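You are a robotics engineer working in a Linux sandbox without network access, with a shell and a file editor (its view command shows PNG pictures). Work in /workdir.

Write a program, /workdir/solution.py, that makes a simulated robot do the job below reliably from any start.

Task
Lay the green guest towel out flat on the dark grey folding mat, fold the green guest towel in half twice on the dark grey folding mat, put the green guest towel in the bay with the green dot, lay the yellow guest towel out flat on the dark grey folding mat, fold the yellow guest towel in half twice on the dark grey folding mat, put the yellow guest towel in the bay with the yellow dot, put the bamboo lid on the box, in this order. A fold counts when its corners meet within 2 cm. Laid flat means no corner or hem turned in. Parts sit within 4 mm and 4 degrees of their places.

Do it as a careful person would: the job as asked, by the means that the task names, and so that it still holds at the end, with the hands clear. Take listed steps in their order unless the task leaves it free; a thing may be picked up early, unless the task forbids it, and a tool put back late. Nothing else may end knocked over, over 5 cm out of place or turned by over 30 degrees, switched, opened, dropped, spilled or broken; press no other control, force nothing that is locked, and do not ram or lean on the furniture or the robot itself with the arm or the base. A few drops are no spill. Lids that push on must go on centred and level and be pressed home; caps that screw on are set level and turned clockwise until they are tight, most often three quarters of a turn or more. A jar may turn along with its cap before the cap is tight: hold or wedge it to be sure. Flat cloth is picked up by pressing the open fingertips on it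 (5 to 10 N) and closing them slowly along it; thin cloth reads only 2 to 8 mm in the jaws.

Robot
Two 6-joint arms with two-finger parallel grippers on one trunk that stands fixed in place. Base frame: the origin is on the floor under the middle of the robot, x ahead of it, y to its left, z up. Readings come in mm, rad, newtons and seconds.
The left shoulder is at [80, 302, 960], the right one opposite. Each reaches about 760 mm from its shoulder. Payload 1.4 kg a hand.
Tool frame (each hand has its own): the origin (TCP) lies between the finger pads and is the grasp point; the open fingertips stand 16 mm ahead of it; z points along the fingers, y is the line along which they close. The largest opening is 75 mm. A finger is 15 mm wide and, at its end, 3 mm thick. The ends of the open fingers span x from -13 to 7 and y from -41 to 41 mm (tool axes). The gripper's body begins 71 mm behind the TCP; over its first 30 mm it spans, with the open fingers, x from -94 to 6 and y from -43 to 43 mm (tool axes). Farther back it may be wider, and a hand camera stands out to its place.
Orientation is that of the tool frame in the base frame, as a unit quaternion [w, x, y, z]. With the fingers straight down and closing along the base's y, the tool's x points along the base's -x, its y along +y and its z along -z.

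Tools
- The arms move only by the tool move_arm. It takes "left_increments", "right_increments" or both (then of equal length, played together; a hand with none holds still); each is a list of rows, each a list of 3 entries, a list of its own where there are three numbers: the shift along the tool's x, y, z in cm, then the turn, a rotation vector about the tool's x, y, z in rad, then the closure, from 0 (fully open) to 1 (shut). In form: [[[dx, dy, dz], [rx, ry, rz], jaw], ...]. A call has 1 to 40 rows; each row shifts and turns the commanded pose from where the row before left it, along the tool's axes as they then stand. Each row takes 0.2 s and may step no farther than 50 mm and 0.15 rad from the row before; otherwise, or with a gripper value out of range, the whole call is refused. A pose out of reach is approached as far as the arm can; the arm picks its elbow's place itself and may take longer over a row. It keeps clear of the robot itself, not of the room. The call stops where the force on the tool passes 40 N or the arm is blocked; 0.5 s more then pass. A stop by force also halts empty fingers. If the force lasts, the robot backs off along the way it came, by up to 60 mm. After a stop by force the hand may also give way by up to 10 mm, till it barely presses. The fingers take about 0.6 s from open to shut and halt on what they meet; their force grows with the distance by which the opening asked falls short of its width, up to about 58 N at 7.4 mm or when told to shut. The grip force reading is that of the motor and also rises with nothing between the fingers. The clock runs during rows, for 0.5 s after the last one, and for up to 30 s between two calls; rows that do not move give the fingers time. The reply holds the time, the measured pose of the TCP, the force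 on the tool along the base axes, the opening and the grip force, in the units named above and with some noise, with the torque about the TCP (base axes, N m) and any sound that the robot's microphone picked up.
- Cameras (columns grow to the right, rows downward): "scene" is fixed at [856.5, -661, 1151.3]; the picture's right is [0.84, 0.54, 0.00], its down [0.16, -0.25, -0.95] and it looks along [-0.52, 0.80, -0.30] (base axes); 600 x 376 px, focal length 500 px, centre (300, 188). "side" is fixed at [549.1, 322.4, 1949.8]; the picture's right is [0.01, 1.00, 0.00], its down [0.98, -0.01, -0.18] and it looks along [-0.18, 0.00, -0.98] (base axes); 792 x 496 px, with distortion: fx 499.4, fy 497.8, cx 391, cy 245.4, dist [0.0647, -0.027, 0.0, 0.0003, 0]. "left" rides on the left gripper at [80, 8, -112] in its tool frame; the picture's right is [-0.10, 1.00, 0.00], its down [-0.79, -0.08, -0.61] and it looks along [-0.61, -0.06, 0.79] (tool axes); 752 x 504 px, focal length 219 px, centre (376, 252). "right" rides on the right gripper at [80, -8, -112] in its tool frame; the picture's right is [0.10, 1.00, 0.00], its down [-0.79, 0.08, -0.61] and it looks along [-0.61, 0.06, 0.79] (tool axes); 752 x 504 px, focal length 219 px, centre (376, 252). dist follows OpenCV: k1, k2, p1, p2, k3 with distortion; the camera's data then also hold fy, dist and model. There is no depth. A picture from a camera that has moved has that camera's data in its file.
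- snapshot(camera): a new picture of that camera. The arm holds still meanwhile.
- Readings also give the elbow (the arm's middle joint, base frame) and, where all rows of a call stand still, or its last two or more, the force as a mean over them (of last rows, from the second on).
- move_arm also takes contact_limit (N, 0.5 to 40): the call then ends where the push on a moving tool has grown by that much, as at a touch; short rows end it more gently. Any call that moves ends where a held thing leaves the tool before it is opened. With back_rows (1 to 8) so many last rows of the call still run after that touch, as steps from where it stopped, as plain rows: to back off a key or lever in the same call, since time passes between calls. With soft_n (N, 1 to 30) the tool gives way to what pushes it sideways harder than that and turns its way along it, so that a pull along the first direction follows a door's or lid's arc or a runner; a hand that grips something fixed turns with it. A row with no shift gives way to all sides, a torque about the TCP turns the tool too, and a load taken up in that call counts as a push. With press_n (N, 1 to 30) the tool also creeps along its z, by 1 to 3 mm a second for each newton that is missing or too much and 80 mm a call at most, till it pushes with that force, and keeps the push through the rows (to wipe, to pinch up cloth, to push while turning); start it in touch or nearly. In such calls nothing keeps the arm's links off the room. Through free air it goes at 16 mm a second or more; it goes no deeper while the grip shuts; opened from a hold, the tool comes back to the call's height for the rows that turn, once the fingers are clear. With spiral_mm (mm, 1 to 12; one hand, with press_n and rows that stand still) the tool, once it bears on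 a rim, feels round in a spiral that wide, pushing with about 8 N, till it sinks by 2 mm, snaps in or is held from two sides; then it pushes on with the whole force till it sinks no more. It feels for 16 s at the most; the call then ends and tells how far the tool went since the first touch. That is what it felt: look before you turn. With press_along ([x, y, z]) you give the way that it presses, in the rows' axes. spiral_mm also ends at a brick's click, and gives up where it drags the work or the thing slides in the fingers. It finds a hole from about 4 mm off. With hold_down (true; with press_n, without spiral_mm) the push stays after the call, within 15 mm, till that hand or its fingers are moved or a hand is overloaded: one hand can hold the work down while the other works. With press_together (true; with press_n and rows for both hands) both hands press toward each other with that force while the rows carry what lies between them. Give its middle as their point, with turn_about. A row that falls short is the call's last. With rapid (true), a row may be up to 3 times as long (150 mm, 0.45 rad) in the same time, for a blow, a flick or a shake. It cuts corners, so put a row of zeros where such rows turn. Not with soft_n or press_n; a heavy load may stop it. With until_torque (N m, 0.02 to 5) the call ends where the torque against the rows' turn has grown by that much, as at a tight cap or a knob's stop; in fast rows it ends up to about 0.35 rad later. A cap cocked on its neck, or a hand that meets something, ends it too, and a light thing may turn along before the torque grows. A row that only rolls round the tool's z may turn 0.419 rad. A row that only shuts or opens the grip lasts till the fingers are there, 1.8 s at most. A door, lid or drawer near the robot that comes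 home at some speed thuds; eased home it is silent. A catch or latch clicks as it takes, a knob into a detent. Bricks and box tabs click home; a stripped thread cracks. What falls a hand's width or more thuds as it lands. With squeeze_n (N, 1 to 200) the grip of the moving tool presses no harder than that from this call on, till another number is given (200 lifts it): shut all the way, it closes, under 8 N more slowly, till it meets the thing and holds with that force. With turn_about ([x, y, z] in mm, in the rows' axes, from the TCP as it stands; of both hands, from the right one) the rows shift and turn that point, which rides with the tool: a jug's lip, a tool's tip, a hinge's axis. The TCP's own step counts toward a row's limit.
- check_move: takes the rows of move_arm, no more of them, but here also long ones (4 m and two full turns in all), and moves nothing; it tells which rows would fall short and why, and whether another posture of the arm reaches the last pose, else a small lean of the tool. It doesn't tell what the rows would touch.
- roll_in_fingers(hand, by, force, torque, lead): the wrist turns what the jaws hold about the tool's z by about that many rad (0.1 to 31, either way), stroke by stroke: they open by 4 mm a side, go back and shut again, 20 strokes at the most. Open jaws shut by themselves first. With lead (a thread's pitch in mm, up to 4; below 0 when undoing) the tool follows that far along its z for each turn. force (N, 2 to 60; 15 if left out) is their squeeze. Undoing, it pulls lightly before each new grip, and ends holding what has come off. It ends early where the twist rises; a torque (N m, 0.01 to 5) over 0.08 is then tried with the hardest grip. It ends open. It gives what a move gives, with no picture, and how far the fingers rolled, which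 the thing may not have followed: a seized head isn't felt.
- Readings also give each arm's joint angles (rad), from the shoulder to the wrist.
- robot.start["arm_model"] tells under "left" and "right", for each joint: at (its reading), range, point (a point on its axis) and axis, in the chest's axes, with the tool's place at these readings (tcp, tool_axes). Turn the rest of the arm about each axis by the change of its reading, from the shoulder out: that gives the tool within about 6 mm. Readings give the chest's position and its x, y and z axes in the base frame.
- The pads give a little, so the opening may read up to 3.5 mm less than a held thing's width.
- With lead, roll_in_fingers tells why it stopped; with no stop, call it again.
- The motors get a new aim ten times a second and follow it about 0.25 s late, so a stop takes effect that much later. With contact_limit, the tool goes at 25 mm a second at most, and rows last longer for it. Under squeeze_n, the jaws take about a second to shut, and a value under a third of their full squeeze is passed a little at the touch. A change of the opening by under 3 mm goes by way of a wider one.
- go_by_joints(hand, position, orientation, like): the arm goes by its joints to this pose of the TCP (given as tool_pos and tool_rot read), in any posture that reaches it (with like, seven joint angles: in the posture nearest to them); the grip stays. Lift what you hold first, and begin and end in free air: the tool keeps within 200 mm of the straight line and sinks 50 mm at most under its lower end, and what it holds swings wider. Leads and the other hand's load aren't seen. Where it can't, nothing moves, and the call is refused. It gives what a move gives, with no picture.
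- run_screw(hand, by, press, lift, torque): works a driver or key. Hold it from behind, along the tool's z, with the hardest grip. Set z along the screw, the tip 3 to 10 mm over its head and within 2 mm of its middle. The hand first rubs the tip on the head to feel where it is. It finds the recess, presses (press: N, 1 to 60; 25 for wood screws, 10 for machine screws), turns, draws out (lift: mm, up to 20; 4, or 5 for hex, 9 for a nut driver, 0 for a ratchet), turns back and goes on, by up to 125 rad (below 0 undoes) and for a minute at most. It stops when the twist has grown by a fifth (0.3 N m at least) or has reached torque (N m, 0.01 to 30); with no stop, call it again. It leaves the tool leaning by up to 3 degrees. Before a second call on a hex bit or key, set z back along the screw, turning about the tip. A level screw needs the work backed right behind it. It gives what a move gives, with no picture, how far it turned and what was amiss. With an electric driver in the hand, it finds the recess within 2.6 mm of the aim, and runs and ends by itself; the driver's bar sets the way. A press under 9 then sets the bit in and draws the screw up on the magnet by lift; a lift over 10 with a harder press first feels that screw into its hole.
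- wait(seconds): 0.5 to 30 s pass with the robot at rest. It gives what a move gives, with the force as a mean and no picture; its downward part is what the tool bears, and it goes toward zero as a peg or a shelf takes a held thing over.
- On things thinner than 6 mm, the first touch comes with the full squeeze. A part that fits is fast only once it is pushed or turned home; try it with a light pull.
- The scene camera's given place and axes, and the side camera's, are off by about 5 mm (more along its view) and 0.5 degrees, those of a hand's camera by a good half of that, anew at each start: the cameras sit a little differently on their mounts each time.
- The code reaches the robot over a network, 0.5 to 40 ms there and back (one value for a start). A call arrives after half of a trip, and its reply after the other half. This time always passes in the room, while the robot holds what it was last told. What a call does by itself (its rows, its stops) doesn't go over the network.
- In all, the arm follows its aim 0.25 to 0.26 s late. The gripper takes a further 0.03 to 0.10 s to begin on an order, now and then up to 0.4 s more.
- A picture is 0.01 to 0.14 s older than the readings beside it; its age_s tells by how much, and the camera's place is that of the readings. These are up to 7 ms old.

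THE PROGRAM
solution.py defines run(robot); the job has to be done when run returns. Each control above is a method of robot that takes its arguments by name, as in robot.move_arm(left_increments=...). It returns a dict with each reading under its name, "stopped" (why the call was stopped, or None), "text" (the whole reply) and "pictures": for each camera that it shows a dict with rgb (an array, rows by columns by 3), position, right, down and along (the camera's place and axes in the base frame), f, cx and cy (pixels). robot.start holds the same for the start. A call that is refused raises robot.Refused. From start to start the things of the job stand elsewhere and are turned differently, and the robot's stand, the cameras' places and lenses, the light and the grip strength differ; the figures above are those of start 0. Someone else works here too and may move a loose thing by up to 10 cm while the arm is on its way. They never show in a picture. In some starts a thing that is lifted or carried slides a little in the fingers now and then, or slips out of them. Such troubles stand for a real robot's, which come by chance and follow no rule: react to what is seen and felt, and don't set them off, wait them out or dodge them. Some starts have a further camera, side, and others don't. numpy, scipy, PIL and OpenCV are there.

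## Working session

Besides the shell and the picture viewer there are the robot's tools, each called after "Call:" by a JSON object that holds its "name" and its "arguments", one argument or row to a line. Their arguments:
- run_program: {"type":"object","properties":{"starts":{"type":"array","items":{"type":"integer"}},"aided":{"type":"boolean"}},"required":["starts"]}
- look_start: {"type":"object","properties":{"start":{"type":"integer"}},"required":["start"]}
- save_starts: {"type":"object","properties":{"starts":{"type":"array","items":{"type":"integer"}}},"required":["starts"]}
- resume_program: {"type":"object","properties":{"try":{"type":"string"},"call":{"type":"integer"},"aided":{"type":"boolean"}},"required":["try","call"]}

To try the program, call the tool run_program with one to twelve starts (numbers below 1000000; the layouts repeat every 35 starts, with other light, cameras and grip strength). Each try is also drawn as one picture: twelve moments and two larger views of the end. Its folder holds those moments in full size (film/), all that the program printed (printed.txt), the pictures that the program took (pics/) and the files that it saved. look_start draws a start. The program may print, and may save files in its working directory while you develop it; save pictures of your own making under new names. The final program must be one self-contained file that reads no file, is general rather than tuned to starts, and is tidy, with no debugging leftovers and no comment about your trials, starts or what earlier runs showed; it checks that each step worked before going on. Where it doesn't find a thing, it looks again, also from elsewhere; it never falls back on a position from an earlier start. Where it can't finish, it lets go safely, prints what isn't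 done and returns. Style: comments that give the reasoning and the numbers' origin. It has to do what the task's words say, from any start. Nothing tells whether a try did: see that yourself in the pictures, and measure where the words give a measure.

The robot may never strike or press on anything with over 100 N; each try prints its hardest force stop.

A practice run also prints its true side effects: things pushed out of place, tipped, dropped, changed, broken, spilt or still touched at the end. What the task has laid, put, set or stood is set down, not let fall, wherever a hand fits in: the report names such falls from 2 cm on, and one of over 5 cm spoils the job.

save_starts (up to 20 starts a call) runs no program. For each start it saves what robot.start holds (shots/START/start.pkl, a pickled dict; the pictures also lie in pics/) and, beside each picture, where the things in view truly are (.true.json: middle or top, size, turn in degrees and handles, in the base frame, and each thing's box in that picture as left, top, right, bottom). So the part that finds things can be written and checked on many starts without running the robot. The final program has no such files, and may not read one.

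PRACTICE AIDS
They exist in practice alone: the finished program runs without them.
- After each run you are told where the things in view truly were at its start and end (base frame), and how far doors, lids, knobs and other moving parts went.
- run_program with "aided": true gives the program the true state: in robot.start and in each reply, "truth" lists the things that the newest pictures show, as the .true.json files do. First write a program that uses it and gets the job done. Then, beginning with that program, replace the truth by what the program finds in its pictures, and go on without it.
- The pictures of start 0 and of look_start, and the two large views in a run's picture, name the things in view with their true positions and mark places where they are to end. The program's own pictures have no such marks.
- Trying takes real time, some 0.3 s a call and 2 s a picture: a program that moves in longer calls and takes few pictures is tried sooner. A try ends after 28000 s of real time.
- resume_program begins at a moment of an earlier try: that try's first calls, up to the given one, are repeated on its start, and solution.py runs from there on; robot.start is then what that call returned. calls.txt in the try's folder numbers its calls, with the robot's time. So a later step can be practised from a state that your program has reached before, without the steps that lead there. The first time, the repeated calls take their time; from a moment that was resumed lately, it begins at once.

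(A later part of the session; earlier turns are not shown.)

```bash
cd /workdir; cat src/i_*.py; cat dev.py
```

```text
# ---------------------------------------------------------------------------------------------
# Box and lid
# ---------------------------------------------------------------------------------------------

STACK_WIDTH, STACK_FLAP = 66.0, 50.0        # as END_WIDTH and END_FLAP, for twice as many layers
STACK_ASIDE = 28.0                          # from the middle of the open end toward the corners
# How far short of its place the pinched end is, and how high over the table; the stack hangs by 105 mm.
STOW_PATH = ((72, 108), (50, 86), (22, 61), (0, 34), (0, 26))


def walls(box):
    """The box's sides and its divider."""
    long, short = CASE
    return ([Block(box.point(0, y * (short - WALL / 2)), box.yaw, (long, WALL / 2), BOX_TOP) for y in (-1, 1)]
            + [Block(box.point(x * (long - WALL / 2), 0), box.yaw, (WALL / 2, short), BOX_TOP) for x in (-1, 0, 1)])


def inner_fingertip(stack, end):
    """Where it stands on a stack that is to be taken up, from the stack's middle."""
    return (stack.half[1] - STACK_FLAP) * end + STACK_ASIDE * stack.R[:, 0]


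class Packer(Folder):
    """Puts folded towels into the box, and the lid on it."""

    def bay(self, colour):
        return self.box.point(-BAY if colour == "green" else BAY, 0)

    def find_box(self):
        views = []
        for turn in (0, 0.35, -0.35):
            views += self.survey(self.box.p, turn)
            with contextlib.suppress(Trouble):
                self.box = self.box_in(views)
                return
        raise Trouble("the box was not found")

    def put_away(self, colour, stack, end):
        """A stack that no hand can take to its bay from where it lies is first slid to the nearest place where one can."""
        self.find_box()
        for _ in range(3):
            if self.stow(colour, stack, end):
                return
            shifts = sorted((self.mat.R @ vec(x, y, 0) for x in range(-100, 101, 25) for y in range(-100, 101, 25)), key=np.linalg.norm)
            for shift in shifts[1:]:
                there = Block(stack.p + shift, stack.yaw, stack.half, TABLE)
                if self.mat.covers(there.corners()).all() and self.stow_options(colour, there, end):
                    break
            else:
                break
            self.note("slide", shift)
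            self.drag(stack.p + 20 * unit(shift), shift + 10 * unit(shift), 50, 5)
            self.places[colour] = there.p
            stack, end = self.find_stack(colour, stack.yaw, end)
        raise Trouble("no hand reaches both the folded towel and its bay")

    def stow_options(self, colour, stack, end):
        """Cost, arm, the hand's orientation on the stack and in the bay, and the turn from one to the other."""
        inner = inner_fingertip(stack, end)
        options = []
        for arm, yaw in itertools.product(self.arms, (stack.yaw, stack.yaw + np.pi)):
            take = level_lean(arm, stack.p + inner + STACK_WIDTH / 2 * end, yaw, self.blocks, STACK_WIDTH + 8, 0, 8)
            for quarter in range(4 * (take is not None)):
                turn = wrap(self.box.yaw + quarter * np.pi / 2 - stack.yaw)
                put = level_lean(arm, self.bay(colour) + rot(UP * turn) @ (inner + 20 * end), yaw + turn, walls(self.box), 50, take, 18)
                if put is not None:
                    options.append((abs(take) + abs(put) + 0.3 * abs(turn), arm, facing(yaw, take), facing(yaw + turn, put), rot(UP * turn)))
        return sorted(options, key=lambda option: option[0])

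    def stow(self, colour, stack, end):
        """Pinch the stack's open end as that of the strip before, which locks its four layers together near their
        corners. It hangs from there, and is laid into its bay with the creased side first."""
        bay, hems, inner = self.bay(colour), stack.R[:, 0], inner_fingertip(stack, end)
        spot = stack.p + inner + STACK_WIDTH / 2 * end
        for cost, arm, take, put, turn in self.stow_options(colour, stack, end):
            stands, way = {arm: (spot, tipped(take, -end, END_TILT))}, turn @ end
            grip = bay + turn @ inner + 2 * way
            carry = [Way(touching(spot - 35 * end, take, 70), take, 0, 0), Way(touching(spot - 80 * end, take, 185)),
                     Way(touching(grip - 72 * way, put, 185), put)]
            if self.route(standing(stands, 70, width=STACK_WIDTH), [standing(stands, 8, push=9)] + [{arm: pose} for pose in carry]):
                break
        else:
            return False
        self.note('stow', arm.name, cost, take[:, 2], put[:, 2], turn[0])
        self.pinch(stands, STACK_WIDTH, height=8, push=9)
        self.move({arm: carry}, step=30, rest=1)
        self.check_hold([arm])
        self.look(arm)
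        self.note("over bay", colour, turn @ hems, way)
        with self.among(walls(self.box)):
            self.settle([arm], 2.0)
            self.move({arm: [Way(touching(grip - short * way, put, height)) for short, height in STOW_PATH]}, step=15)
            self.settle([arm], 3.0)
            # The inner finger stays, so that the flap can only fall outward.
            self.move({arm: Way(arm.goal[0] + (45 - arm.width) / 2 * way, width=45)}, rows=4, rest=1)
            self.move({arm: [Way(p := arm.goal[0] + 8 * way + 60 * UP), Way(p + 50 * UP)]}, step=15)
        self.outlines.pop(colour)
        self.note("stowed", colour, turn @ hems, way)
        self.stowed = turn @ hems, way
        self.check_corners(colour, bay + 62 * (way + turn @ hems), turn @ hems, way, BOX_FLOOR)
        return True

    def take_out(self, colour):
        """Pinch the top layer in the bay, toward its corner, and lay the towel out on the mat."""
        spot = self.bay(colour) + 15 * sum(self.stowed)
        options = [(abs(lean) + dist(spot, arm.foot) / 1000, arm, facing(yaw, lean)) for arm in self.arms
                   for yaw in self.box.yaw + np.arange(4) * np.pi / 2
                   for lean in [level_lean(arm, spot, yaw, walls(self.box), PINCH_WIDTH, 0.1, 12)] if lean is not None]
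        if not options:
            raise Trouble("no hand reaches into the bay")
        _, arm, R = min(options, key=lambda option: option[0])
        with self.among(walls(self.box)):
            self.peel({arm: (spot, R)}, 14)
            self.places[colour] = self.work.p
            self.trail(arm)

    def find_lid(self, rise=0.0):
        """Look at the lid from above and from the side; if it is not where it was, over the whole table."""
        arm = min(self.arms, key=lambda arm: dist(self.lid.p, arm.foot))
        views = []
        for x, y, z, yaw, lean in ((-20, -90 * arm.side, 230, 0.5 * arm.side, 0.3), (-10, 0, 200, 0, 0.25)):
            p = at(self.lid.p, TABLE + z + rise) + self.work.R @ vec(x, y, 0)
            p = arm.nearer(vec(max(p[0], 280), p[1], p[2]), 0.6)
            self.reach({arm: Way(p, arm.downward(p, self.work.yaw + yaw, lean), OPEN, 0)})
            views.append(self.look(arm))
        try:
            self.lid = self.lid_in(views, Block(self.lid.p, self.lid.yaw, (320, 240), TABLE), rise, [] if rise else [self.box])
        except Trouble:
            if rise:
                raise
            views = [view for y in (-250, 0, 250) for view in self.survey(self.mat.point(0, y))]
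            self.lid = self.lid_in(views, self.whole_table(), 0, [self.box])

    def knob_stands(self, arm, lid, rise=0.0):
        """The hand's poses on the knob, in the lid's frame, that it can reach there: fingertips 5 mm over the plate."""
        poses = []
        for lean in np.arange(-0.3, 0.76, 0.075):
            for turn in (0, np.pi):
                R = facing(turn, lean)
                p = UP * (PLUG + PLATE + 5) - TIP * R[:, 2] + 3 * R[:, 0]
                if all(can_stand(arm, lid.point(*p) + UP * (rise + up), lid.R @ R, [], 45) for up in (0, 45)):
                    poses.append((round(lean, 3), p, R))
        return poses

    def lid_grip(self, rise, target, target_rise):
        """The arm and its pose on the knob with which the lid can be taken to target; None if no arm reaches both."""
        options = [(abs(lean - 0.1) + dist(target.p, arm.foot) / 1000, arm, p, R, goal) for arm in self.arms
                   for lean, p, R in self.knob_stands(arm, self.lid, rise)
                   for goal in (target, Block(target.p, target.yaw + np.pi, CASE, target.top))
                   if any(np.allclose(R, other) for _, _, other in self.knob_stands(arm, goal, target_rise))]
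        return min(options, key=lambda option: option[0])[1:] if options else None

    def move_lid(self, rise, target, target_rise):
        """Carry the lid by its knob, low over the table, from rise to target. False if no arm reaches both."""
        grip = self.lid_grip(rise, target, target_rise)
        if grip is None:
            return False
        arm, p, R, goal = grip
        start = self.lid

        def holding(lid, height, **rest):
            return {arm: Way(lid.point(*p) + UP * height, lid.R @ R, **rest)}

        def beside_box(lid):
            """Next to the box, on the side where that lid is."""
            return Block(self.box.point(0, np.sign(self.box.local(lid.p)[1]) * (2 * CASE[1] + 35)), goal.yaw, CASE, TABLE)

        with self.among([]):
            self.reach(holding(start, rise + 70, width=50))
            self.look(arm)
            self.move(holding(start, rise + 25), step=25)
            self.settle([arm], 1.0)
            self.move(holding(start, rise), rows=3)
            self.settle([arm], 1.5)
            self.move({arm: Way(width=0)}, rest=1)
            self.note("knob", arm.width)
            if not 12 < arm.width < 28:
                raise Trouble("the knob is not in the fingers")
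            try:
                # The arm sags by some 12 mm under the lid.
                self.move(holding(start, rise + 35), step=15)
                if rise:
                    self.move(holding(beside_box(goal), rise + 35), step=20)
                if target_rise:
                    self.move(holding(beside_box(start), 35), step=25)
                    self.move(holding(beside_box(start), target_rise + 35), step=15)
                self.move(holding(goal, target_rise + 35), step=20, rest=1)
                self.settle([arm], 1.0)
                self.look(arm)
                self.note("lifted", arm)
                self.move(holding(goal, target_rise + PLUG + 4), step=10)
                self.settle([arm], 0.7)
                self.note("lifted", arm)
                self.move(holding(goal, target_rise, push=15 if target_rise else 3), rows=5, rest=1)
                self.note("lifted", arm)
            finally:
                # Wherever the carrying ended, the lid is under the hand.
                held_p, held_R = arm.pose
                turn = held_R @ R.T
                self.lid = Block(held_p - turn @ p, bearing(turn[:, 0]), CASE, TABLE + PLUG + PLATE)
                self.lid.top += SEAT * self.box.covers(self.lid.p)
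            self.move({arm: Way(width=50, push=0)}, rest=1)
            self.move(holding(goal, target_rise + 70), step=25)
        return True

    def press_lid(self):
        """Press either end of the lid home with the fingertips. Returns how far each end stands over its seat."""
        heights = []
        seated = BOX_TOP + PLATE - TABLE
        for x in (-130, 130):
            spot = self.box.point(x, 0)
            arm = min(self.arms, key=lambda arm: dist(spot, arm.foot))
            while spot[0] < 285:        # nearer than this, the hand would meet the robot
                spot = spot + 5 * unit(self.box.p - spot)
            stands = {arm: (spot, arm.leaned(at(spot, BOX_TOP + 70), facing(arm.outward(spot), 0.1), 0.3))}
            self.reach(standing(stands, seated + 55, width=0, push=0))
            self.look(arm)
            with self.among([]):
                self.move(standing(stands, seated + 15), step=25)
                self.move(standing(stands, seated + 3, push=12), rows=4, rest=1)
                heights.append(arm.tip[2] - TABLE - seated)
                self.move(standing(stands, seated + 55, push=0), rows=3)
        self.note("pressed", *heights)
        return heights

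    def lid_sits(self):
        heights = self.press_lid()
        self.find_lid(SEAT)
        # A lid whose plug is on the rim stands 8 mm higher.
        return max(heights) < 4.5 and dist(self.lid.p, self.box.p) < 4 and abs(wrap(self.lid.yaw - self.box.yaw, np.pi)) < 0.04

    def put_lid_on(self):
        """Where no arm reaches both the lid and the box, or the lid does not sit, it goes by way of the mat."""
        stopover = Block(self.work.p, self.box.yaw, CASE, TABLE)
        for _ in range(8):
            try:
                if self.box.covers(self.lid.p):
                    if self.lid_sits():
                        return
                    self.move_lid(SEAT, stopover, 0)
                    continue
                self.find_lid()
                if self.lid_grip(0, self.box, SEAT):
                    self.find_box()
                if not (self.move_lid(0, self.box, SEAT) or self.move_lid(0, stopover, 0)):
                    break
            except Trouble as trouble:
                self.recover(trouble)
        raise Trouble("the lid is not on the box")
import time, pickle, glob, os
def load():
    src=''.join(open(f).read() for f in sorted(glob.glob('/workdir/src/*.py')))
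    return src
import linecache; _s=load(); linecache.cache['src']=(len(_s),None,_s.splitlines(True),'src'); exec(compile(_s,'src','exec'),globals())
class Rec:
    """wraps the robot: logs calls, saves pictures with the truth"""
    def __init__(s,robot):
        s._r=robot; s.start=robot.start; s.Refused=robot.Refused; s.f=open('log.txt','w'); s.t0=time.time(); s.last=robot.start; s.truth={}; s.n=0; s.tag=''; s.shots=[]; s.quiet=False
        s._t(robot.start)
    def _t(s,r):
        for t in r.get('truth') or []: s.truth[t['name']]=t
    def T(s,name): return [t for n,t in s.truth.items() if name in n][0]
    def corners(s,c='green'): return np.array(s.T(c+' guest')['own_corners'])
    def log(s,*a): print('[%.0f/%.1f]'%(time.time()-s.t0,s.last['time']),*[np.round(x,1).tolist() if isinstance(x,np.ndarray) else (round(x,2) if isinstance(x,float) else x) for x in a],file=s.f,flush=True)
    def tlog(s,c):
        t=s.T(c+' guest'); s.log('   truth',c,np.array(t['own_corners']).astype(int).tolist(),t['lies_open'],t['top_z'])
    def __getattr__(s,name):
        def f(**k):
            r=getattr(s._r,name)(**k); s._t(r); s.calls=getattr(s,'__dict__').get('calls',0)+1
            if name=='snapshot':
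                c=k['camera']; P=r['pictures'][c]; s.n+=1; fn=f's{s.n:03d}_{s.tag}_{c}.png'
                cv2.imwrite(fn,np.asarray(P['rgb'])[...,::-1])
                s.shots.append(dict(file=fn,cam=c,call=s.calls,pic={a:b for a,b in P.items() if a!='rgb'},truth=list(s.truth.values()),r={a:b for a,b in s.last.items() if a not in('pictures','truth','text','arm_model')}))
                pickle.dump(s.shots,open('shots.pkl','wb'))
            elif 'time' in r:
                s.last=r
                odd=[l[:150] for l in r['text'].split('\n') if any(w in l for w in('short','sound','heard','stopped'))]
                if odd or not s.quiet:
                    s.log('#%d'%s.calls,*[x for h in HANDS if h+'_increments' in k for x in(h[0].upper(),len(k[h+'_increments']),np.array(r[h+'_tool_pos']).round().astype(int),'F',np.array(r.get(h+'_mean force',r[h+'_wrist_force'])),'w',r[h+'_grip_width'],r[h+'_grip_force'])],*odd)
            return r
        return f
TOP=[c for c in (globals().get(n) for n in('Job','Packer','Folder','Spreader')) if c][0]
def startno(): return int(os.getcwd().split('start')[-1].split('_')[0])
def runno(): return int(os.getcwd().split('/')[-1][:3])
class TimeUp(Exception): pass
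class Dev(TOP):
    def __init__(s,robot,state=None):
        s.rec=Rec(robot); s.rec.quiet=True; super().__init__(s.rec); s.log=s.rec.log; s.states={}; s.nshape=0; s.viewids=[]
        if state:
            run,call=state; S=pickle.load(open(glob.glob('/workdir/runs/%s/states.pkl'%run)[0],'rb')); d=S[max(k for k in S if k<=call)]
            s.rec.calls=call; s.rec.truth={**d['truth'],**s.rec.truth}
            for a,(e,i) in zip(s.arms,d['arms']): a.errors,a.information=e,i; a.resync(); a.jaw=1. if a.width<20 else a.jaw
            for k in('mat','work','box','lid'): setattr(s,k,Block(*d[k]))
            s.places=d['places']
    def layers(s,c,N,E,tag):
        """L1..L4 relative to their mean; the order is fixed after fold 1"""
        if not s.aided(): return
        C=s.tc(c)
        if tag=='F2' or not hasattr(s,'ord'):
            if hasattr(s,'C1'):
                A=s.C1; e=(A-A.mean(0))@E; fx=sorted([k for k in range(4) if e[k]>0],key=lambda k:A[k,2]); mv=sorted([k for k in range(4) if e[k]<=0],key=lambda k:-A[k,2]); s.ord=fx+mv
                if len(s.ord)==4: D=A[s.ord]; s.log('   strip: L2-L1',np.round([(D[1]-D[0])@E,(D[1]-D[0])@N]).astype(int),'L3-L4',np.round([-(D[2]-D[3])@E,(D[2]-D[3])@N]).astype(int))
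            else: s.ord=list(np.argsort(C[:,2]))
        C=C[s.ord]; D=C-C[:2].mean(0)
        s.log('  ',tag.ljust(8),'e',np.round(D@E).astype(int),'n',np.round(D@N).astype(int),'z',C[:,2].astype(int)-740,'XY',round(max(dist(a,b) for a in C for b in C)),'top',int(s.rec.T(c+' guest')['top_z'])-740)
    def peek(s,c,corner,N,E,floor):
        ids=[]; offs=[]
        for off in ((0,55,-40) if floor==TABLE else (0,-20,-50)):
            if off==-20 and ids: continue
            s.rec.tag='peek'
            try: s.peer(at(corner,floor+15)-5*(N+E),off*(N+E),175 if floor==TABLE else 215); ids.append(s.rec.n); offs.append(off)
            except Trouble as t: s.log('peek',off,t)
        s.rec.tag=''
        s.peeks=getattr(s,'peeks',[])+[dict(views=ids,offs=offs,C=s.tc(c)[s.ord] if s.aided() else None,N=N,E=E,colour=c,corner=corner,floor=floor,call=s.rec.calls,resting=s.resting,box=(s.box.p,s.box.yaw))]; pickle.dump(s.peeks,open('peeks.pkl','wb'))
    def call(s,control,**k):
        if time.time()-s.rec.t0>s.cap and all(a.jaw<0.9 for a in s.arms): raise TimeUp()
        return super().call(control,**k)
    cap=1e9; nfold=0
    def second_fold(s,c,strip):
        s.nfold+=1; high=(s.nfold+startno())%2; s.log('VARIANT','high' if high else 'low')
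        globals().update(dict(END_DEPTH=45,END_DRIFT=0,TURN_PATH=((0.12,60,0.5),(0.35,95,1.5),(0.55,100,2.1),(0.75,78,2.0),(0.95,45,1.5),(1,30,1))) if high else
                         dict(END_DEPTH=45,END_DRIFT=3,TURN_PATH=((0.12,55,0.3),(0.35,85,0.8),(0.6,85,1.3),(0.85,55,1.3),(1,30,1))))
        return super().second_fold(c,strip)
    def cycle(s,cap):
        s.cap=cap
        try:
            s.get_bearings(); s.do_towel('green','yellow')
            while True:
                s.do_towel('yellow',None); s.log('TAKE OUT')
                try: s.take_out('yellow')
                except Trouble as t:
                    s.recover(t); s.take_out('yellow')
        except TimeUp: s.log('time up')
        except (KeyError,ValueError,IndexError,TypeError,AttributeError,NameError): import traceback; s.log(traceback.format_exc())
        except Trouble as t: s.log('GAVE UP',t)
    def get_bearings(s): super().get_bearings(); s.report()
    def save(s):
        if s.lid:
            s.states[s.rec.calls]=dict(arms=[(a.errors,a.information) for a in s.arms],places=dict(s.places),truth=dict(s.rec.truth),**{k:(b.p,b.yaw,b.half,b.top) for k in('mat','work','box','lid') for b in [getattr(s,k)]})
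            pickle.dump(s.states,open('states.pkl','wb'))
    def look(s,arm):
        v=super().look(arm); s.rec.shots[-1]['fit']=(v.p,v.R,v.fits); pickle.dump(s.rec.shots,open('shots.pkl','wb')); s.viewids.append(s.rec.n); s.save(); return v
    def towel(s,c,**k):
        s.viewids=[]; s.colour=c; return super().towel(c,**k)
    def own(s,p):
        """truth -> the program's frame"""
        m=s.rec.T('folding mat'); return (np.array(p,float)-m['top'])@rot(UP*np.radians(m['yaw']+90))@s.mat.R.T+s.mat.p
    def tc(s,c): return s.own(s.rec.corners(c))
    def aided(s): return bool(s.rec.truth)
    def report(s):
        if not s.aided(): return
        m=s.rec.T('folding mat'); out=['mat',s.mat.p[:2]-m['top'][:2],np.degrees(s.mat.yaw)-m['yaw']-90,'work',s.mat.local(s.work.p)[:2],round(np.degrees(s.work.yaw-s.mat.yaw))]
        for n,b in(('towel box',s.box),('lid',s.lid)):
            t=s.rec.T(n); out+=[n,(b.p-s.own(t['centre']))[:2],wrap(np.degrees(b.yaw-s.mat.yaw)-t['yaw']+m['yaw'],180)]
        s.log(*out,'fits',[x['fit'][2] for x in s.rec.shots if 'fit' in x])
    def note(s,kind,*a):
        if kind=='shape':
            c,sh,tips=a; s.nshape+=1; s.colour=c; t=s.rec.T(c+' guest') if s.aided() else None
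            C=s.tc(c) if t else np.zeros((0,3)); s.C=C
            s.log('SHAPE',s.nshape,'#%d'%s.rec.calls,c,'area %.2f'%(sh.area/62500),'whole' if sh.whole else 'PART',*(['open',t['lies_open'],'top',int(t['top_z'])] if t else []),*(['far-left-near-right',np.linalg.norm(q-np.roll(q,1,0),axis=1).astype(int),'diag',int(dist(q[0],q[2])),int(dist(q[1],q[3]))] if tips is not None and (q:=np.roll(tips,-int(np.argmax(s.work.local(tips)@vec(1,1,0))),0)) is not None else []),'at',s.work.local(sh.middle)[:2].astype(int))
            s.rec.f.flush(); s.shapes=getattr(s,'shapes',[])+[dict(n=s.nshape,colour=c,views=list(s.viewids),C=C,call=s.rec.calls,grips=[],truth=t,middle=sh.middle)]; pickle.dump(s.shapes,open('shapes.pkl','wb'))
        elif kind=='choice':
            s.shapes[-1]['grips']=a[1]; s.shapes[-1].setdefault('tried',[]).append(a); pickle.dump(s.shapes,open('shapes.pkl','wb'))
            s.log('   choice',float(a[0]),*[('c' if k else 'h')+('%d:%d'%(d.argmin(),d.min()) if len(d) else '') for p,k in a[1] for d in [np.linalg.norm((s.C-p)[:,:2],axis=1)]])
        elif kind=='pinched':
            if s.aided():
                for x in a[0]: s.look(x)
                C=s.tc(s.colour); T=[x.pose[0]+TIP*x.pose[1][:,2] for x in a[0]]; y=[x.pose[1][:,1] for x in a[0]][0]; y=y*np.sign(y@(heading(s.work.yaw)+heading(s.work.yaw+np.pi/2))); m=np.mean(T,0)
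                s.log('   pinched: corners along closing line',np.round((C-m)@y).astype(int),'miss',*[np.round(t-sp)[:2].astype(int) for t,(sp,_) in zip(T,a[0].values())])
        elif kind=='folded':
            c,k,sh,b,ex=a; s.log('FOLD%d'%k,'#%d'%s.rec.calls,c,'size',b.half*2,'filled',float(ex),'area %.3f'%(sh.area/62500),'yaw',int(np.degrees(b.yaw-s.work.yaw))); s.C1=s.tc(c) if k==1 and s.aided() else getattr(s,'C1',None); s.C1 is None and delattr(s,'C1')
            s.folds=getattr(s,'folds',[])+[dict(k=k,colour=c,views=list(s.viewids),C=s.tc(c) if s.aided() else None,call=s.rec.calls,block=(b.p,b.yaw,b.half),excess=ex)]; pickle.dump(s.folds,open('folds.pkl','wb'))
        elif kind=='peek': s.peek(*a)
        elif kind=='layers': s.layers(*a)
        elif kind=='stage':
            if s.aided() and getattr(s,'trace',0): s.rec.tag=a[0]; a[0]=='top' or s.hand_view(a[1]); s.rec.tag='end'
            if s.aided() and (getattr(s,'trace',0) or a[0]=='top'):
                tag,arm,E,N=a[:4]; A=s.C1; e=(A-A.mean(0))@E; o=sorted([k for k in range(4) if e[k]>0],key=lambda k:A[k,2])+sorted([k for k in range(4) if e[k]<=0],key=lambda k:-A[k,2])
                C=s.tc(s.colour)[o]; D=C-arm.tip; F=np.c_[E,N,UP]
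                s.log('  ',tag.ljust(8),'tip',np.round((arm.tip-at(A.mean(0),740))@F).astype(int),'lean %.2f'%(arm.pose[1][:,2]@N),'e',np.round(D@E).astype(int),'n',np.round(D@N).astype(int),'z',C[:,2].astype(int)-740,*(['seen-true',np.round((a[4]-C[:2].mean(0))@F[:,:2]),'seen-end',np.round((a[4]-a[5])@F[:,:2])] if tag=='top' else []))
        elif kind in('stowed','over bay'):
            s.layers(*a,kind)
            if s.aided() and kind=='stowed': s.log('STOWED #%d'%s.rec.calls,'off bay (e,n)',(s.own(s.rec.T(a[0]+' guest')['centre'])-s.bay(a[0]))@np.c_[a[2],a[1]],'box moved',(s.own(s.rec.T('towel box')['centre'])-s.box.p)@np.c_[a[2],a[1]])
        elif kind=='room':
            s.log('ROOM #%d'%s.rec.calls,a[0],'area %.2f'%(a[1].area/62500),'depth',float(a[2])); s.shapes=getattr(s,'shapes',[])+[dict(n=0,colour=a[0],views=list(s.viewids),C=s.tc(a[0]) if s.aided() else np.zeros((0,3)),middle=a[1].middle,call=s.rec.calls,grips=[])]
        elif kind=='end':
            arm,way,flap,d=a; s.log('   end',arm.name,'way',int(round(way@s.work.R[:,1])),'flap',float(flap),'moved',float(d@way),'z',float(arm.tip[2]-740))
        elif kind=='box':
            s.log('BOX #%d'%s.rec.calls,'score',a[1],'doubt',a[2],'moved',(a[0].p-s.box.p)[:2],*(['est-true',(a[0].p-s.own(s.rec.T('towel box')['centre']))[:2]] if s.aided() else []))
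        elif kind=='lid':
            s.log('LID #%d'%s.rec.calls,'score',a[1],'doubt',a[2]); s.box and s.lidlog(a[0])
        elif kind=='lifted':
            s.aided() and s.hand_view(a[0]); s.log('   hand',a[0].pose[0],'F',a[0].force,'w',a[0].width); s.lidlog(s.box)
        else: s.log('  ',kind,*a)
    def lidlog(s,b):
        if s.aided():
            t=s.rec.T('lid'); x=s.rec.T('towel box'); m=s.rec.T('folding mat')
            s.log('   est-true',(b.p-s.own(t['centre']))[:2],wrap(np.degrees(b.yaw-s.mat.yaw)-t['yaw']+m['yaw'],180),'lid-box',np.subtract(t['centre'],x['centre'])[:2],wrap(t['yaw']-x['yaw'],180),'z',t['foot_top_z'],'tilt',t['tilt'],'box',np.subtract(x['centre'],m['top'])[:2])
    def pinch(s,stands,*a,**k):
        try: return super().pinch(stands,*a,**k)
        finally: s.log('   pinch',a[0] if a else '',*[(x.name[0],x.width,s.reply[x.name+'_grip_force']) for x in stands])
    def rel(s,n,c='green',tag=''):
        if not s.aided(): return
        C=s.tc(c); e=np.cross(UP,n); D=C-C.mean(0); t=s.rec.T(c+' guest')
        s.log('  ',tag,'n',np.round(D@n).astype(int),'e',np.round(D@e).astype(int),'z',C[:,2].astype(int)-740,'xy',round(max(dist(a,b) for a in C for b in C)),'3d',round(max(np.linalg.norm(a-b) for a in C for b in C)),t['lies_open'],int(t['top_z']))
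```

```bash
cd /workdir; for d in runs/061_start*; do echo == $d; grep -E "strip:|  F2|stowed |VARIANT|STOWED|top  " $d/log.txt | cut -c1-210; done | head -190
```

```text
== runs/061_start10
[416/136.3] VARIANT high
[474/154.7]    top      tip [34, -30, 75] lean 0.56 e [92, 76, -1, -23] n [31, 36, 7, 27] z [6, 17, 109, 100] seen-true [-11.0, 11.0] seen-end [30.0, 55.0]
[506/167.2]    strip: L2-L1 [-15, 0] L3-L4 [5, -22]
[506/167.2]    F2       e [8, -8, -4, -39] n [-1, 1, 5, 16] z [5, 13, 18, 27] XY 50 top 35
[609/207.3]    stowed   e [11, -11, -13, -52] n [-4, 4, 9, 8] z [10, 16, 20, 27] XY 64 top 65
[609/207.3] STOWED #156 off bay (e,n) [-3.2, -5.4] box moved [-0.9, 3.6]
[986/342.9] VARIANT low
[1023/357.0]    top      tip [6, -35, 80] lean 0.36 e [105, 113, 2, -13] n [44, 39, 22, 26] z [13, 15, 111, 95] seen-true [6.0, 4.0] seen-end [44.0, 48.0]
[1062/371.3]    strip: L2-L1 [9, -4] L3-L4 [-8, 1]
[1062/371.3]    F2       e [-4, 4, -3, -12] n [3, -3, 5, 5] z [8, 10, 23, 28] XY 17 top 31
[1175/413.6]    stowed   e [-5, 5, -5, -12] n [6, -6, 12, 16] z [14, 18, 33, 34] XY 29 top 51
[1175/413.6] STOWED #317 off bay (e,n) [-11.6, 14.2] box moved [-1.7, 0.3]
[1571/562.4] VARIANT high
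[1607/577.2]    top      tip [29, -29, 73] lean 0.53 e [86, 87, -17, -19] n [28, 31, 18, 24] z [3, 8, 103, 92] seen-true [-1.0, -1.0] seen-end [43.0, 37.0]
[1640/589.8]    strip: L2-L1 [2, 2] L3-L4 [-3, 2]
[1640/589.8]    F2       e [0, 0, 13, -2] n [-1, 1, 3, 0] z [3, 8, 21, 27] XY 15 top 30
[1768/629.8]    stowed   e [-5, 5, 7, -8] n [-1, 1, 4, 4] z [9, 9, 28, 33] XY 15 top 48
[1768/629.8] STOWED #482 off bay (e,n) [-8.8, 8.5] box moved [-1.5, 0.5]
[2330/825.8] VARIANT low
[2369/840.0]    top      tip [3, -34, 79] lean 0.39 e [111, 104, -7, -18] n [37, 41, 25, 23] z [5, 9, 103, 100] seen-true [-1.0, 4.0] seen-end [37.0, 47.0]
[2398/853.0]    strip: L2-L1 [-4, 4] L3-L4 [1, -9]
[2398/853.0]    F2       e [4, -4, -8, -33] n [-2, 2, 14, 15] z [4, 9, 26, 29] XY 40 top 29
== runs/061_start13
[467/154.6] VARIANT low
[509/170.8]    top      tip [-1, -34, 80] lean 0.29 e [109, 109, -1, -10] n [43, 46, 24, 24] z [6, 12, 107, 94] seen-true [-1.0, 5.0] seen-end [34.0, 52.0]
[541/182.9]    strip: L2-L1 [0, 3] L3-L4 [0, 5]
[541/182.9]    F2       e [0, 0, -4, -19] n [-1, 1, 10, 6] z [5, 11, 19, 24] XY 21 top 31
[649/220.6]    stowed   e [-1, 1, -5, -19] n [1, -1, 11, 6] z [9, 15, 23, 27] XY 21 top 37
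[649/220.6] STOWED #189 off bay (e,n) [-5.5, 2.9] box moved [2.7, -1.1]
[1059/352.8] VARIANT high
[1110/371.7]    top      tip [31, -34, 73] lean 0.52 e [88, 90, -3, -24] n [41, 25, 21, 10] z [3, 8, 110, 94] seen-true [-0.0, -1.0] seen-end [43.0, 39.0]
[1150/386.3]    strip: L2-L1 [7, -15] L3-L4 [-3, 5]
[1150/386.3]    F2       e [-2, 2, 5, -3] n [8, -8, 3, -3] z [3, 8, 16, 28] XY 16 top 35
[1269/428.2]    stowed   e [-6, 6, 10, 0] n [8, -8, 3, 2] z [9, 9, 14, 29] XY 20 top 55
[1269/428.2] STOWED #335 off bay (e,n) [-19.1, 11.0] box moved [-2.8, -0.9]
[1707/599.2] VARIANT low
[1735/612.0]    top      tip [5, -33, 84] lean 0.38 e [110, 111, -7, -10] n [44, 33, 26, 25] z [3, 10, 112, 101] seen-true [1.0, -2.0] seen-end [44.0, 41.0]
[1781/626.6]    strip: L2-L1 [3, -12] L3-L4 [-2, 2]
[1781/626.6]    F2       e [0, 0, 5, -11] n [5, -5, 2, -2] z [3, 9, 23, 25] XY 16 top 36
[1919/667.8]    stowed   e [2, -2, 0, -14] n [6, -6, 7, 8] z [9, 21, 29, 34] XY 18 top 59
[1919/667.8] STOWED #518 off bay (e,n) [-12.3, 16.9] box moved [-2.8, -1.0]
[2343/812.4] VARIANT high
[2375/828.0]    top      tip [35, -33, 70] lean 0.52 e [79, 88, 0, -14] n [42, 34, 13, 15] z [3, 9, 112, 89] seen-true [4.0, -3.0] seen-end [44.0, 42.0]
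== runs/061_start17
[706/250.8] VARIANT low
[740/264.9]    top      tip [-12, -33, 78] lean 0.29 e [116, 120, 1, -32] n [45, 36, 32, 25] z [5, 7, 101, 82] seen-true [5.0, 1.0] seen-end [52.0, 38.0]
[765/274.4]    strip: L2-L1 [5, -9] L3-L4 [-10, -10]
[765/274.4]    F2       e [-2, 2, -3, -14] n [4, -4, -7, 1] z [5, 8, 14, 26] XY 17 top 34
[819/302.6]    strip: L2-L1 [5, -9] L3-L4 [-10, -10]
[819/302.6]    F2       e [-2, 2, -2, -12] n [4, -4, -8, -1] z [5, 8, 14, 24] XY 15 top 34
[863/324.3]    strip: L2-L1 [5, -9] L3-L4 [-10, -10]
[863/324.3]    F2       e [-2, 2, -3, -11] n [4, -4, -7, -1] z [5, 8, 14, 24] XY 14 top 34
[906/343.7]    strip: L2-L1 [5, -9] L3-L4 [-10, -10]
[906/343.7]    F2       e [-2, 2, -2, -11] n [4, -4, -8, -2] z [4, 8, 15, 24] XY 14 top 34
== runs/061_start18
[628/209.8] VARIANT high
[686/232.1]    top      tip [29, -26, 77] lean 0.54 e [84, 80, -3, -167] n [34, 35, 22, 23] z [3, 13, 105, 15] seen-true [-2.0, 3.0] seen-end [37.0, 47.0]
[1188/414.8] VARIANT low
[1227/429.7]    top      tip [-3, -32, 81] lean 0.38 e [124, 120, 5, -131] n [40, 31, 19, 38] z [4, 13, 112, 7] seen-true [2.0, -1.0] seen-end [55.0, 39.0]
[1723/631.3] VARIANT high
[1789/651.0]    top      tip [27, -32, 70] lean 0.51 e [101, 93, 1, -16] n [36, 32, 11, 20] z [3, 10, 107, 91] seen-true [3.0, -1.0] seen-end [57.0, 40.0]
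[1827/662.7]    strip: L2-L1 [0, -8] L3-L4 [0, 1]
[1827/662.7]    F2       e [4, -4, -5, -30] n [3, -3, -2, -6] z [3, 9, 14, 24] XY 35 top 36
== runs/061_start21
[970/313.9] VARIANT low
[1003/326.0]    top      tip [1, -32, 78] lean 0.32 e [113, 106, 9, -7] n [38, 46, 24, 23] z [6, 7, 115, 94] seen-true [3.0, 1.0] seen-end [39.0, 48.0]
[1030/335.7]    strip: L2-L1 [-7, 8] L3-L4 [-7, 9]
[1030/335.7]    F2       e [4, -4, 3, -6] n [-4, 4, 5, -1] z [7, 4, 17, 31] XY 11 top 34
[1130/373.1]    stowed   e [3, -3, 1, -6] n [-7, 7, -2, -11] z [12, 9, 25, 33] XY 18 top 42
[1130/373.1] STOWED #343 off bay (e,n) [-5.0, 9.7] box moved [-1.0, 1.7]
== runs/061_start22
[996/322.3] VARIANT high
[1040/336.4]    top      tip [21, -34, 75] lean 0.37 e [87, 86, 8, -14] n [41, 41, 38, 18] z [3, 12, 85, 91] seen-true [-1.0, 7.0] seen-end [42.0, 48.0]
[1064/345.0]    strip: L2-L1 [-1, 0] L3-L4 [-2, 5]
[1064/345.0]    F2       e [0, 0, 3, -11] n [0, 0, -3, -3] z [4, 12, 27, 24] XY 14 top 34
== runs/061_start23
[374/127.5] VARIANT low
[439/150.2]    top      tip [-1, -37, 80] lean 0.29 e [114, 118, 15, -8] n [38, 41, 24, 26] z [3, 12, 115, 100] seen-true [2.0, 5.0] seen-end [45.0, 47.0]
[473/161.9]    strip: L2-L1 [5, 4] L3-L4 [-5, 1]
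[473/161.9]    F2       e [-2, 2, 0, -13] n [-3, 3, 10, 9] z [3, 11, 17, 23] XY 17 top 32
[588/202.3]    stowed   e [-3, 3, -6, -18] n [-2, 2, 11, 12] z [9, 13, 20, 28] XY 23 top 44
[588/202.3] STOWED #142 off bay (e,n) [0.1, 5.3] box moved [2.4, -0.7]
[867/294.3] VARIANT high
[917/312.1]    top      tip [19, -33, 77] lean 0.44 e [82, 84, -2, -24] n [37, 40, 36, 17] z [7, 13, 94, 87] seen-true [1.0, 12.0] seen-end [40.0, 52.0]
[944/321.4]    strip: L2-L1 [3, 3] L3-L4 [-4, 5]
[944/321.4]    F2       e [-1, 1, 3, -9] n [-1, 1, 7, 4] z [3, 9, 22, 23] XY 13 top 29
[1052/361.6]    stowed   e [-4, 4, 5, -8] n [5, -5, -4, -2] z [9, 12, 29, 31] XY 13 top 59
[1052/361.6] STOWED #263 off bay (e,n) [-6.8, 17.1] box moved [-2.4, -0.9]
[1528/520.8] VARIANT low
[1555/533.7]    top      tip [22, -17, 82] lean 0.37 e [93, 95, -15, -14] n [19, 25, 25, 24] z [3, 8, 106, 93] seen-true [3.0, -1.0] seen-end [42.0, 41.0]
[1587/546.7]    strip: L2-L1 [3, 8] L3-L4 [1, 9]
[1587/546.7]    F2       e [-1, 1, 13, -1] n [-4, 4, 22, 16] z [3, 6, 12, 23] XY 29 top 32
[1673/587.3]    stowed   e [-82, 82, 97, 82] n [10, -10, 5, 2] z [11, 9, 14, 22] XY 179 top 69
[1673/587.3] STOWED #427 off bay (e,n) [-33.9, 19.9] box moved [-2.5, -0.9]
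== runs/061_start25
[2223/732.0] VARIANT low
[2261/750.1]    top      tip [-5, -36, 79] lean 0.22 e [108, 117, -10, -30] n [53, 32, 40, 3] z [9, 11, 86, 87] seen-true [-7.0, 7.0] seen-end [34.0, 50.0]
[2283/759.1]    strip: L2-L1 [10, -21] L3-L4 [-9, 12]
[2283/759.1]    F2       e [-5, 5, -13, -21] n [10, -10, 5, -3] z [9, 11, 21, 31] XY 27 top 47
[2381/806.0]    stowed   e [0, 0, -10, -14] n [10, -10, 4, -4] z [16, 25, 26, 36] XY 21 top 46
[2381/806.0] STOWED #627 off bay (e,n) [-15.1, 7.5] box moved [-2.3, -0.4]
== runs/061_start26
[315/104.7] VARIANT high
[353/118.9]    top      tip [35, -27, 74] lean 0.46 e [89, 90, -11, -25] n [21, 30, 17, 8] z [8, 13, 110, 95] seen-true [1.0, 8.0] seen-end [50.0, 43.0]
[382/129.0]    strip: L2-L1 [-2, 10] L3-L4 [1, 8]
[382/129.0]    F2       e [0, 0, -5, -19] n [-5, 5, 9, 1] z [7, 12, 18, 26] XY 20 top 33
[433/156.2]    strip: L2-L1 [-2, 10] L3-L4 [1, 8]
[433/156.2]    F2       e [0, 0, -5, -19] n [-5, 5, 9, -1] z [7, 12, 18, 25] XY 19 top 33
[486/180.3]    strip: L2-L1 [-2, 10] L3-L4 [1, 8]
[486/180.3]    F2       e [1, -1, -4, -18] n [-4, 4, 9, -1] z [7, 12, 18, 25] XY 19 top 33
[534/202.2]    strip: L2-L1 [-2, 10] L3-L4 [1, 8]
[534/202.2]    F2       e [0, 0, -5, -19] n [-5, 5, 9, -1] z [7, 12, 18, 25] XY 19 top 33
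[1379/486.3] VARIANT low
[1427/506.8]    top      tip [9, -26, 83] lean 0.31 e [105, 106, -10, -22] n [29, 32, 28, 16] z [3, 13, 111, 104] seen-true [2.0, 6.0] seen-end [39.0, 43.0]
[1448/516.3]    strip: L2-L1 [1, 4] L3-L4 [-1, 6]
[1448/516.3]    F2       e [0, 0, -13, -26] n [-2, 2, 6, 4] z [3, 12, 25, 27] XY 26 top 45
[1499/545.4]    strip: L2-L1 [1, 4] L3-L4 [-1, 6]
[1499/545.4]    F2       e [0, 0, -14, -27] n [-2, 2, 6, 3] z [3, 12, 25, 27] XY 27 top 44
[1586/580.3]    stowed   e [-2, 2, -20, -33] n [-1, 1, 13, 15] z [13, 27, 30, 31] XY 38 top 50
[1586/580.3] STOWED #425 off bay (e,n) [-10.1, 14.8] box moved [-1.2, 1.8]
== runs/061_start4
[1033/369.8] VARIANT high
[1077/384.4]    top      tip [21, -33, 68] lean 0.49 e [109, 111, -3, -10] n [35, 32, 20, 18] z [4, 9, 100, 93] seen-true [2.0, -1.0] seen-end [65.0, 37.0]
== runs/061_start6
[701/219.5] VARIANT high
[748/233.7]    top      tip [25, -32, 72] lean 0.52 e [106, 98, -1, -7] n [31, 31, 15, 21] z [7, 15, 111, 102] seen-true [-5.0, 9.0] seen-end [53.0, 45.0]
[1237/409.9] VARIANT low
[1283/429.2]    top      tip [1, -32, 85] lean 0.38 e [116, 109, 2, -129] n [35, 33, 29, 34] z [6, 17, 106, 9] seen-true [1.0, 8.0] seen-end [46.0, 47.0]
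[2292/792.7] VARIANT high
[2326/806.4]    top      tip [34, -25, 74] lean 0.54 e [88, 88, -6, -24] n [23, 27, 11, 11] z [3, 8, 109, 93] seen-true [0.0, -0.0] seen-end [47.0, 34.0]
[2352/818.9]    strip: L2-L1 [0, 3] L3-L4 [1, 2]
[2352/818.9]    F2       e [1, -1, 10, -6] n [-2, 2, -2, -8] z [3, 8, 19, 27] XY 17 top 29
== runs/061_start8
[346/111.0] VARIANT high
[407/128.7]    top      tip [25, -29, 72] lean 0.46 e [98, 97, 4, -16] n [22, 35, 15, 15] z [6, 10, 105, 88] seen-true [-3.0, 9.0] seen-end [49.0, 44.0]
[439/139.4]    strip: L2-L1 [-3, 12] L3-L4 [3, 3]
[439/139.4]    F2       e [1, -1, -1, -20] n [-6, 6, -2, -8] z [6, 9, 20, 27] XY 23 top 47
[559/181.6]    stowed   e [0, 0, -10, -26] n [-5, 5, -6, -8] z [9, 13, 20, 29] XY 28 top 42
[559/181.6] STOWED #127 off bay (e,n) [-3.6, 7.8] box moved [2.6, 3.7]
[2013/630.1] VARIANT low
[2050/643.0]    top      tip [5, -37, 83] lean 0.37 e [108, 113, 6, -19] n [45, 35, 22, 30] z [3, 8, 122, 105] seen-true [5.0, -1.0] seen-end [46.0, 42.0]
[2089/655.2]    strip: L2-L1 [8, -8] L3-L4 [-8, -5]
[2089/655.2]    F2       e [-3, 3, 7, -8] n [5, -5, 4, 11] z [3, 8, 14, 22] XY 20 top 36
[2203/696.1]    stowed   e [-2, 2, 4, -8] n [7, -7, -3, 7] z [9, 10, 21, 33] XY 18 top 50
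[2203/696.1] STOWED #508 off bay (e,n) [-7.1, 11.5] box moved [-2.7, -1.4]
```

```bash
cd /workdir; cat pk.py; cat pk2.py; cat story.py; cat mock.py; cat t7.py; nproc; free -g | head -2; df -h /workdir | tail -1
```

```text
"""peek pictures as top views: pk.py RUN floor(0 mat/1 bay) viewindex cols"""
import sys,glob,pickle
from dev import *
from mont import mont
from top import view,topview
ims=[];lab=[]
for run in sorted(glob.glob('runs/'+sys.argv[1]+'*'),key=lambda d:int(d.split('start')[1])):
    if not os.path.exists(run+'/peeks.pkl'): continue
    S=pickle.load(open(run+'/shots.pkl','rb')); last=None
    for f in pickle.load(open(run+'/peeks.pkl','rb')):
        if (f['floor']>TABLE)!=int(sys.argv[2]) or not f['views']: continue
        if last is not None and np.allclose(f['resting'],last): continue
        last=f['resting']
        i=f['views'][min(int(sys.argv[3]),len(f['views'])-1)]
        N,E=f['N'],f['E']; g,im=topview(view(run,S,i),f['corner']-55*(N+E),bearing(-N),(95,95),f['floor']+20,0.6)
        for k,c in enumerate(g.cells(f['C'])): cv2.circle(im,(int(c[1]),int(c[0])),2,((255,0,0),(0,255,0),(0,255,255),(0,0,255))[k],-1)
        if np.cross(N,E)[2]<0: im=np.ascontiguousarray(im[:,::-1])
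        C=f['C']; ims.append(im); lab.append(run[5:].replace('_start','/')+' %s%d  %d'%(f['colour'][0],f['call'],max(dist(a,b) for a in C for b in C)))
cols=int(sys.argv[4]); mont(ims,'view/a.png',cols,min(330,1600//cols),lab)
"""raw pictures in the bay, and the one over the bay"""
import sys,glob,pickle
from dev import *
from mont import mont
from top import view,topview
ims=[];lab=[]
for run in sorted(glob.glob('runs/'+sys.argv[1]+'*'),key=lambda d:int(d.split('start')[1])):
    if not os.path.exists(run+'/peeks.pkl'): continue
    S=pickle.load(open(run+'/shots.pkl','rb'))
    for f in pickle.load(open(run+'/peeks.pkl','rb')):
        if f['floor']==TABLE or not f['views']: continue
        N,E=f['N'],f['E']; C=f['C']
        for i in (f['views'][0]-1,f['views'][-1]):
            v=view(run,S,i); im=np.clip(cv2.imread(run+'/'+S[i-1]['file'])*1.6,0,255).astype(np.uint8)
            if i==f['views'][-1]:
                for k,c in enumerate(v.pixels(C)): cv2.circle(im,(int(c[0]),int(c[1])),1,((255,0,0),(0,255,0),(0,255,255),(0,0,255))[k],-1)
                c=v.pixels(at(f['corner']-62*(N+E),765)).astype(int); y=np.clip(c[1]-130,0,240); x=np.clip(c[0]-150,0,450); im=im[y:y+260,x:x+300]
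            else: im=im[:312,196:556]
            ims.append(im); lab.append(run[5:].replace('_start','/')+' %s%d  %d'%(f['colour'][0],f['call'],max(dist(a,b) for a in C for b in C)))
mont(ims,'view/a.png',6,265,lab)
import sys,re,glob
for d in sorted(glob.glob('runs/'+sys.argv[1]+'*'),key=lambda d:int(d.split('start')[1])):
    out=[]; last=''
    for l in open(d+'/log.txt'):
        t=re.match(r'\[(\d+)/([\d.]+)\]',l)
        if not t: continue
        last=t[0]
        if 'SHAPE' in l:
            m=re.search(r'(green|yellow) area ([\d.]+)',l); out.append(m[2][1:] if m[2][0]=='0' else m[2])
        elif 'choice' in l: out.append('('+''.join(re.findall(r' ([ch])\d',l))+')')
        elif 'trouble' in l: out.append('!'+l.split('trouble')[1].strip().replace('a move ended early: ','')[:26]+'!')
        elif 'FOLD' in l: out.append('F%s@%d'%(l.split('FOLD')[1][0],float(t[2])))
        elif re.search(r' (F2|stowed) +e',l): out.append('<'+re.search(r'XY (\d+)',l)[1]+'>')
        elif 'STOWED' in l: out.append('S\n     ')
        elif 'ROOM' in l: out.append('R')
    print(d.split('start')[1].ljust(5),' '.join(out),last)
from dev import *
import vis
class Mock:
    """follows commands exactly; no pictures"""
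    class Refused(Exception): pass
    def __init__(s,n):
        s.start=vis.start(n); s.r={k:v for k,v in s.start.items() if k not in('pictures',)}; s.r.update(stopped=None,text=''); s.t=0; s.hold=4.0
    def move_arm(s,**k):
        for h in HANDS:
            rows=k.get(h+'_increments')
            if not rows: continue
            w,x,y,z=s.r[h+'_tool_rot']; R=Rotation.from_quat([x,y,z,w]).as_matrix(); p=vec(*s.r[h+'_tool_pos'])
            for d,t,j in rows: p=p+R@vec(*d)*10; R=R@rot(t)
            x,y,z,w=Rotation.from_matrix(R).as_quat(); s.r[h+'_tool_rot']=[w,x,y,z]; s.r[h+'_tool_pos']=p.tolist(); s.r[h+'_grip_width']=max(75*(1-j),s.hold); n=len(rows)
        s.r['time']+=n*.2+.5
        return dict(s.r)
    def check_move(s,**k): return dict(text='')
def job(n):
    m=Mock(n); j=TOP(m); j.note=lambda *a:None
    T=lambda n: vis.truth(m.start,n)
    j.mat=Block(T('folding mat')['top'],np.radians(T('folding mat')['yaw']+90),MAT,TABLE)
    j.box=Block(T('towel box')['centre'],np.radians(T('towel box')['yaw']+90),CASE,BOX_TOP); j.lid=Block(T('lid')['centre'],np.radians(T('lid')['yaw']+90),CASE,TABLE+13)
    j.work=j.choose_work(np.array(T('yellow g')['centre'])); j.look=lambda a:None
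    return j
from mock import *
import time
for n in (1,2,3,16,12,0):
    j=job(n); j.find_box=lambda:None; j.resting=None
    N,E=heading(j.work.yaw),heading(j.work.yaw+np.pi/2)*j.boxward()
    out=[]
    for x in (440,480):
      for y in (60,100):
        c=j.work.point(x-j.work.p[0],y); stack=Block(c,j.work.yaw,(65,65),TABLE); r=''
        for off in (0,55,-40):
            try: j.peer(at(c+60*(N+E),755),off*(N+E),175); r+='p'
            except Trouble as t: r+='-'
        j.outlines['green']=j.outlines['yellow']=0
        for col in COLOURS:
            t0=time.time()
            try: ok=j.stow(col,stack,E); r+=' S' if ok else ' no'
            except Trouble as t: r+=' '+str(t); ok=False
            if ok:
                for off in (0,-40):
                    try: j.peer(at(j.bay(col)+57*sum(j.stowed),760),off*sum(j.stowed),215); r+='p'
                    except Trouble as t: r+='-'
                try: j.take_out(col); r+='T'
                except Trouble as t: r+=str(t)
        out.append((x,int(j.mat.local(c)[1]),r))
    print(n,out)
2
               total        used        free      shared  buff/cache   available
Mem:               3           0           3           0           0           3
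/dev/vda        252G  6.3G   75G   8% /
```

```bash
cd /workdir; cat top.py mont.py; python pk.py 061 0 0 5; cp view/a.png view/a0.png; python pk.py 061 0 1 5; cp view/a.png view/a1.png
```

```text
"""top views of logged folds: top.py RUN [k]"""
import sys,glob,pickle
from dev import *
from mont import mont
def view(run,S,i):
    s=S[i-1]; v=View(dict(s['pic'],rgb=cv2.imread(run+'/'+s['file'])[...,::-1])); v.p,v.R=s['fit'][:2]; return v
def topview(v,p,yaw,half,z=748,cell=0.6):
    g=Map(Block(p,yaw,half,z),cell); im=np.exp(np.nan_to_num(g.colours(v)))-4
    return g,np.ascontiguousarray(np.clip(im*1.7,0,255).astype(np.uint8)[...,::-1])
if __name__=='__main__':
    ims=[];lab=[]
    for run in sorted(glob.glob('runs/'+sys.argv[1]+'*')):
        if not os.path.exists(run+'/folds.pkl'): continue
        S=pickle.load(open(run+'/shots.pkl','rb'))
        for f in pickle.load(open(run+'/folds.pkl','rb')):
            if len(sys.argv)>2 and str(f['k']) not in sys.argv[2]: continue
            for i in f['views'][:int(sys.argv[4]) if len(sys.argv)>4 else 2]:
                p,yaw,half=f['block']; g,im=topview(view(run,S,i),p,yaw,(90,90 if f['k']==2 else 150))
                if f['C'] is not None:
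                    for k,c in enumerate(g.cells(f['C'])): cv2.circle(im,(int(c[1]),int(c[0])),2,(0,0,255),-1)
                ims.append(im); lab.append(run[5:].replace('_start','/')+' %s%d'%(f['colour'][0],f['call']))
    cols=int(sys.argv[3]) if len(sys.argv)>3 else 4
    mont(ims,'view/a.png',cols,min(420,1500//cols),lab)
def masked(run,S,i):
    s=S[i-1]
    class R: start=s['r']
    b=Body(R); v=b.hand_view(b.arms[HANDS.index(s['cam'])],dict(s['pic'],rgb=cv2.imread(run+'/'+s['file'])[...,::-1])); v.p,v.R=s['fit'][:2]; return v
import sys,cv2,numpy as np
def mont(files,out,cols,w,labels=None):
    ims=[]
    for i,f in enumerate(files):
        im=cv2.imread(f) if isinstance(f,str) else f
        if im is None: im=np.zeros((100,160,3),np.uint8)
        h=int(im.shape[0]*w/im.shape[1]); im=cv2.resize(im,(w,h),interpolation=cv2.INTER_AREA)
        cv2.putText(im,str(labels[i]) if labels else (f if isinstance(f,str) else '')[-28:],(3,14),0,0.45,(0,255,255),1)
        ims.append(im)
    H=max(i.shape[0] for i in ims)
    rows=(len(ims)+cols-1)//cols
    M=np.zeros((rows*H,cols*w,3),np.uint8)
    for k,im in enumerate(ims):
        M[k//cols*H:k//cols*H+im.shape[0],k%cols*w:k%cols*w+w]=im
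    cv2.imwrite(out,M)
if __name__=='__main__':
    mont(sys.argv[4:],sys.argv[1],int(sys.argv[2]),int(sys.argv[3]))
```

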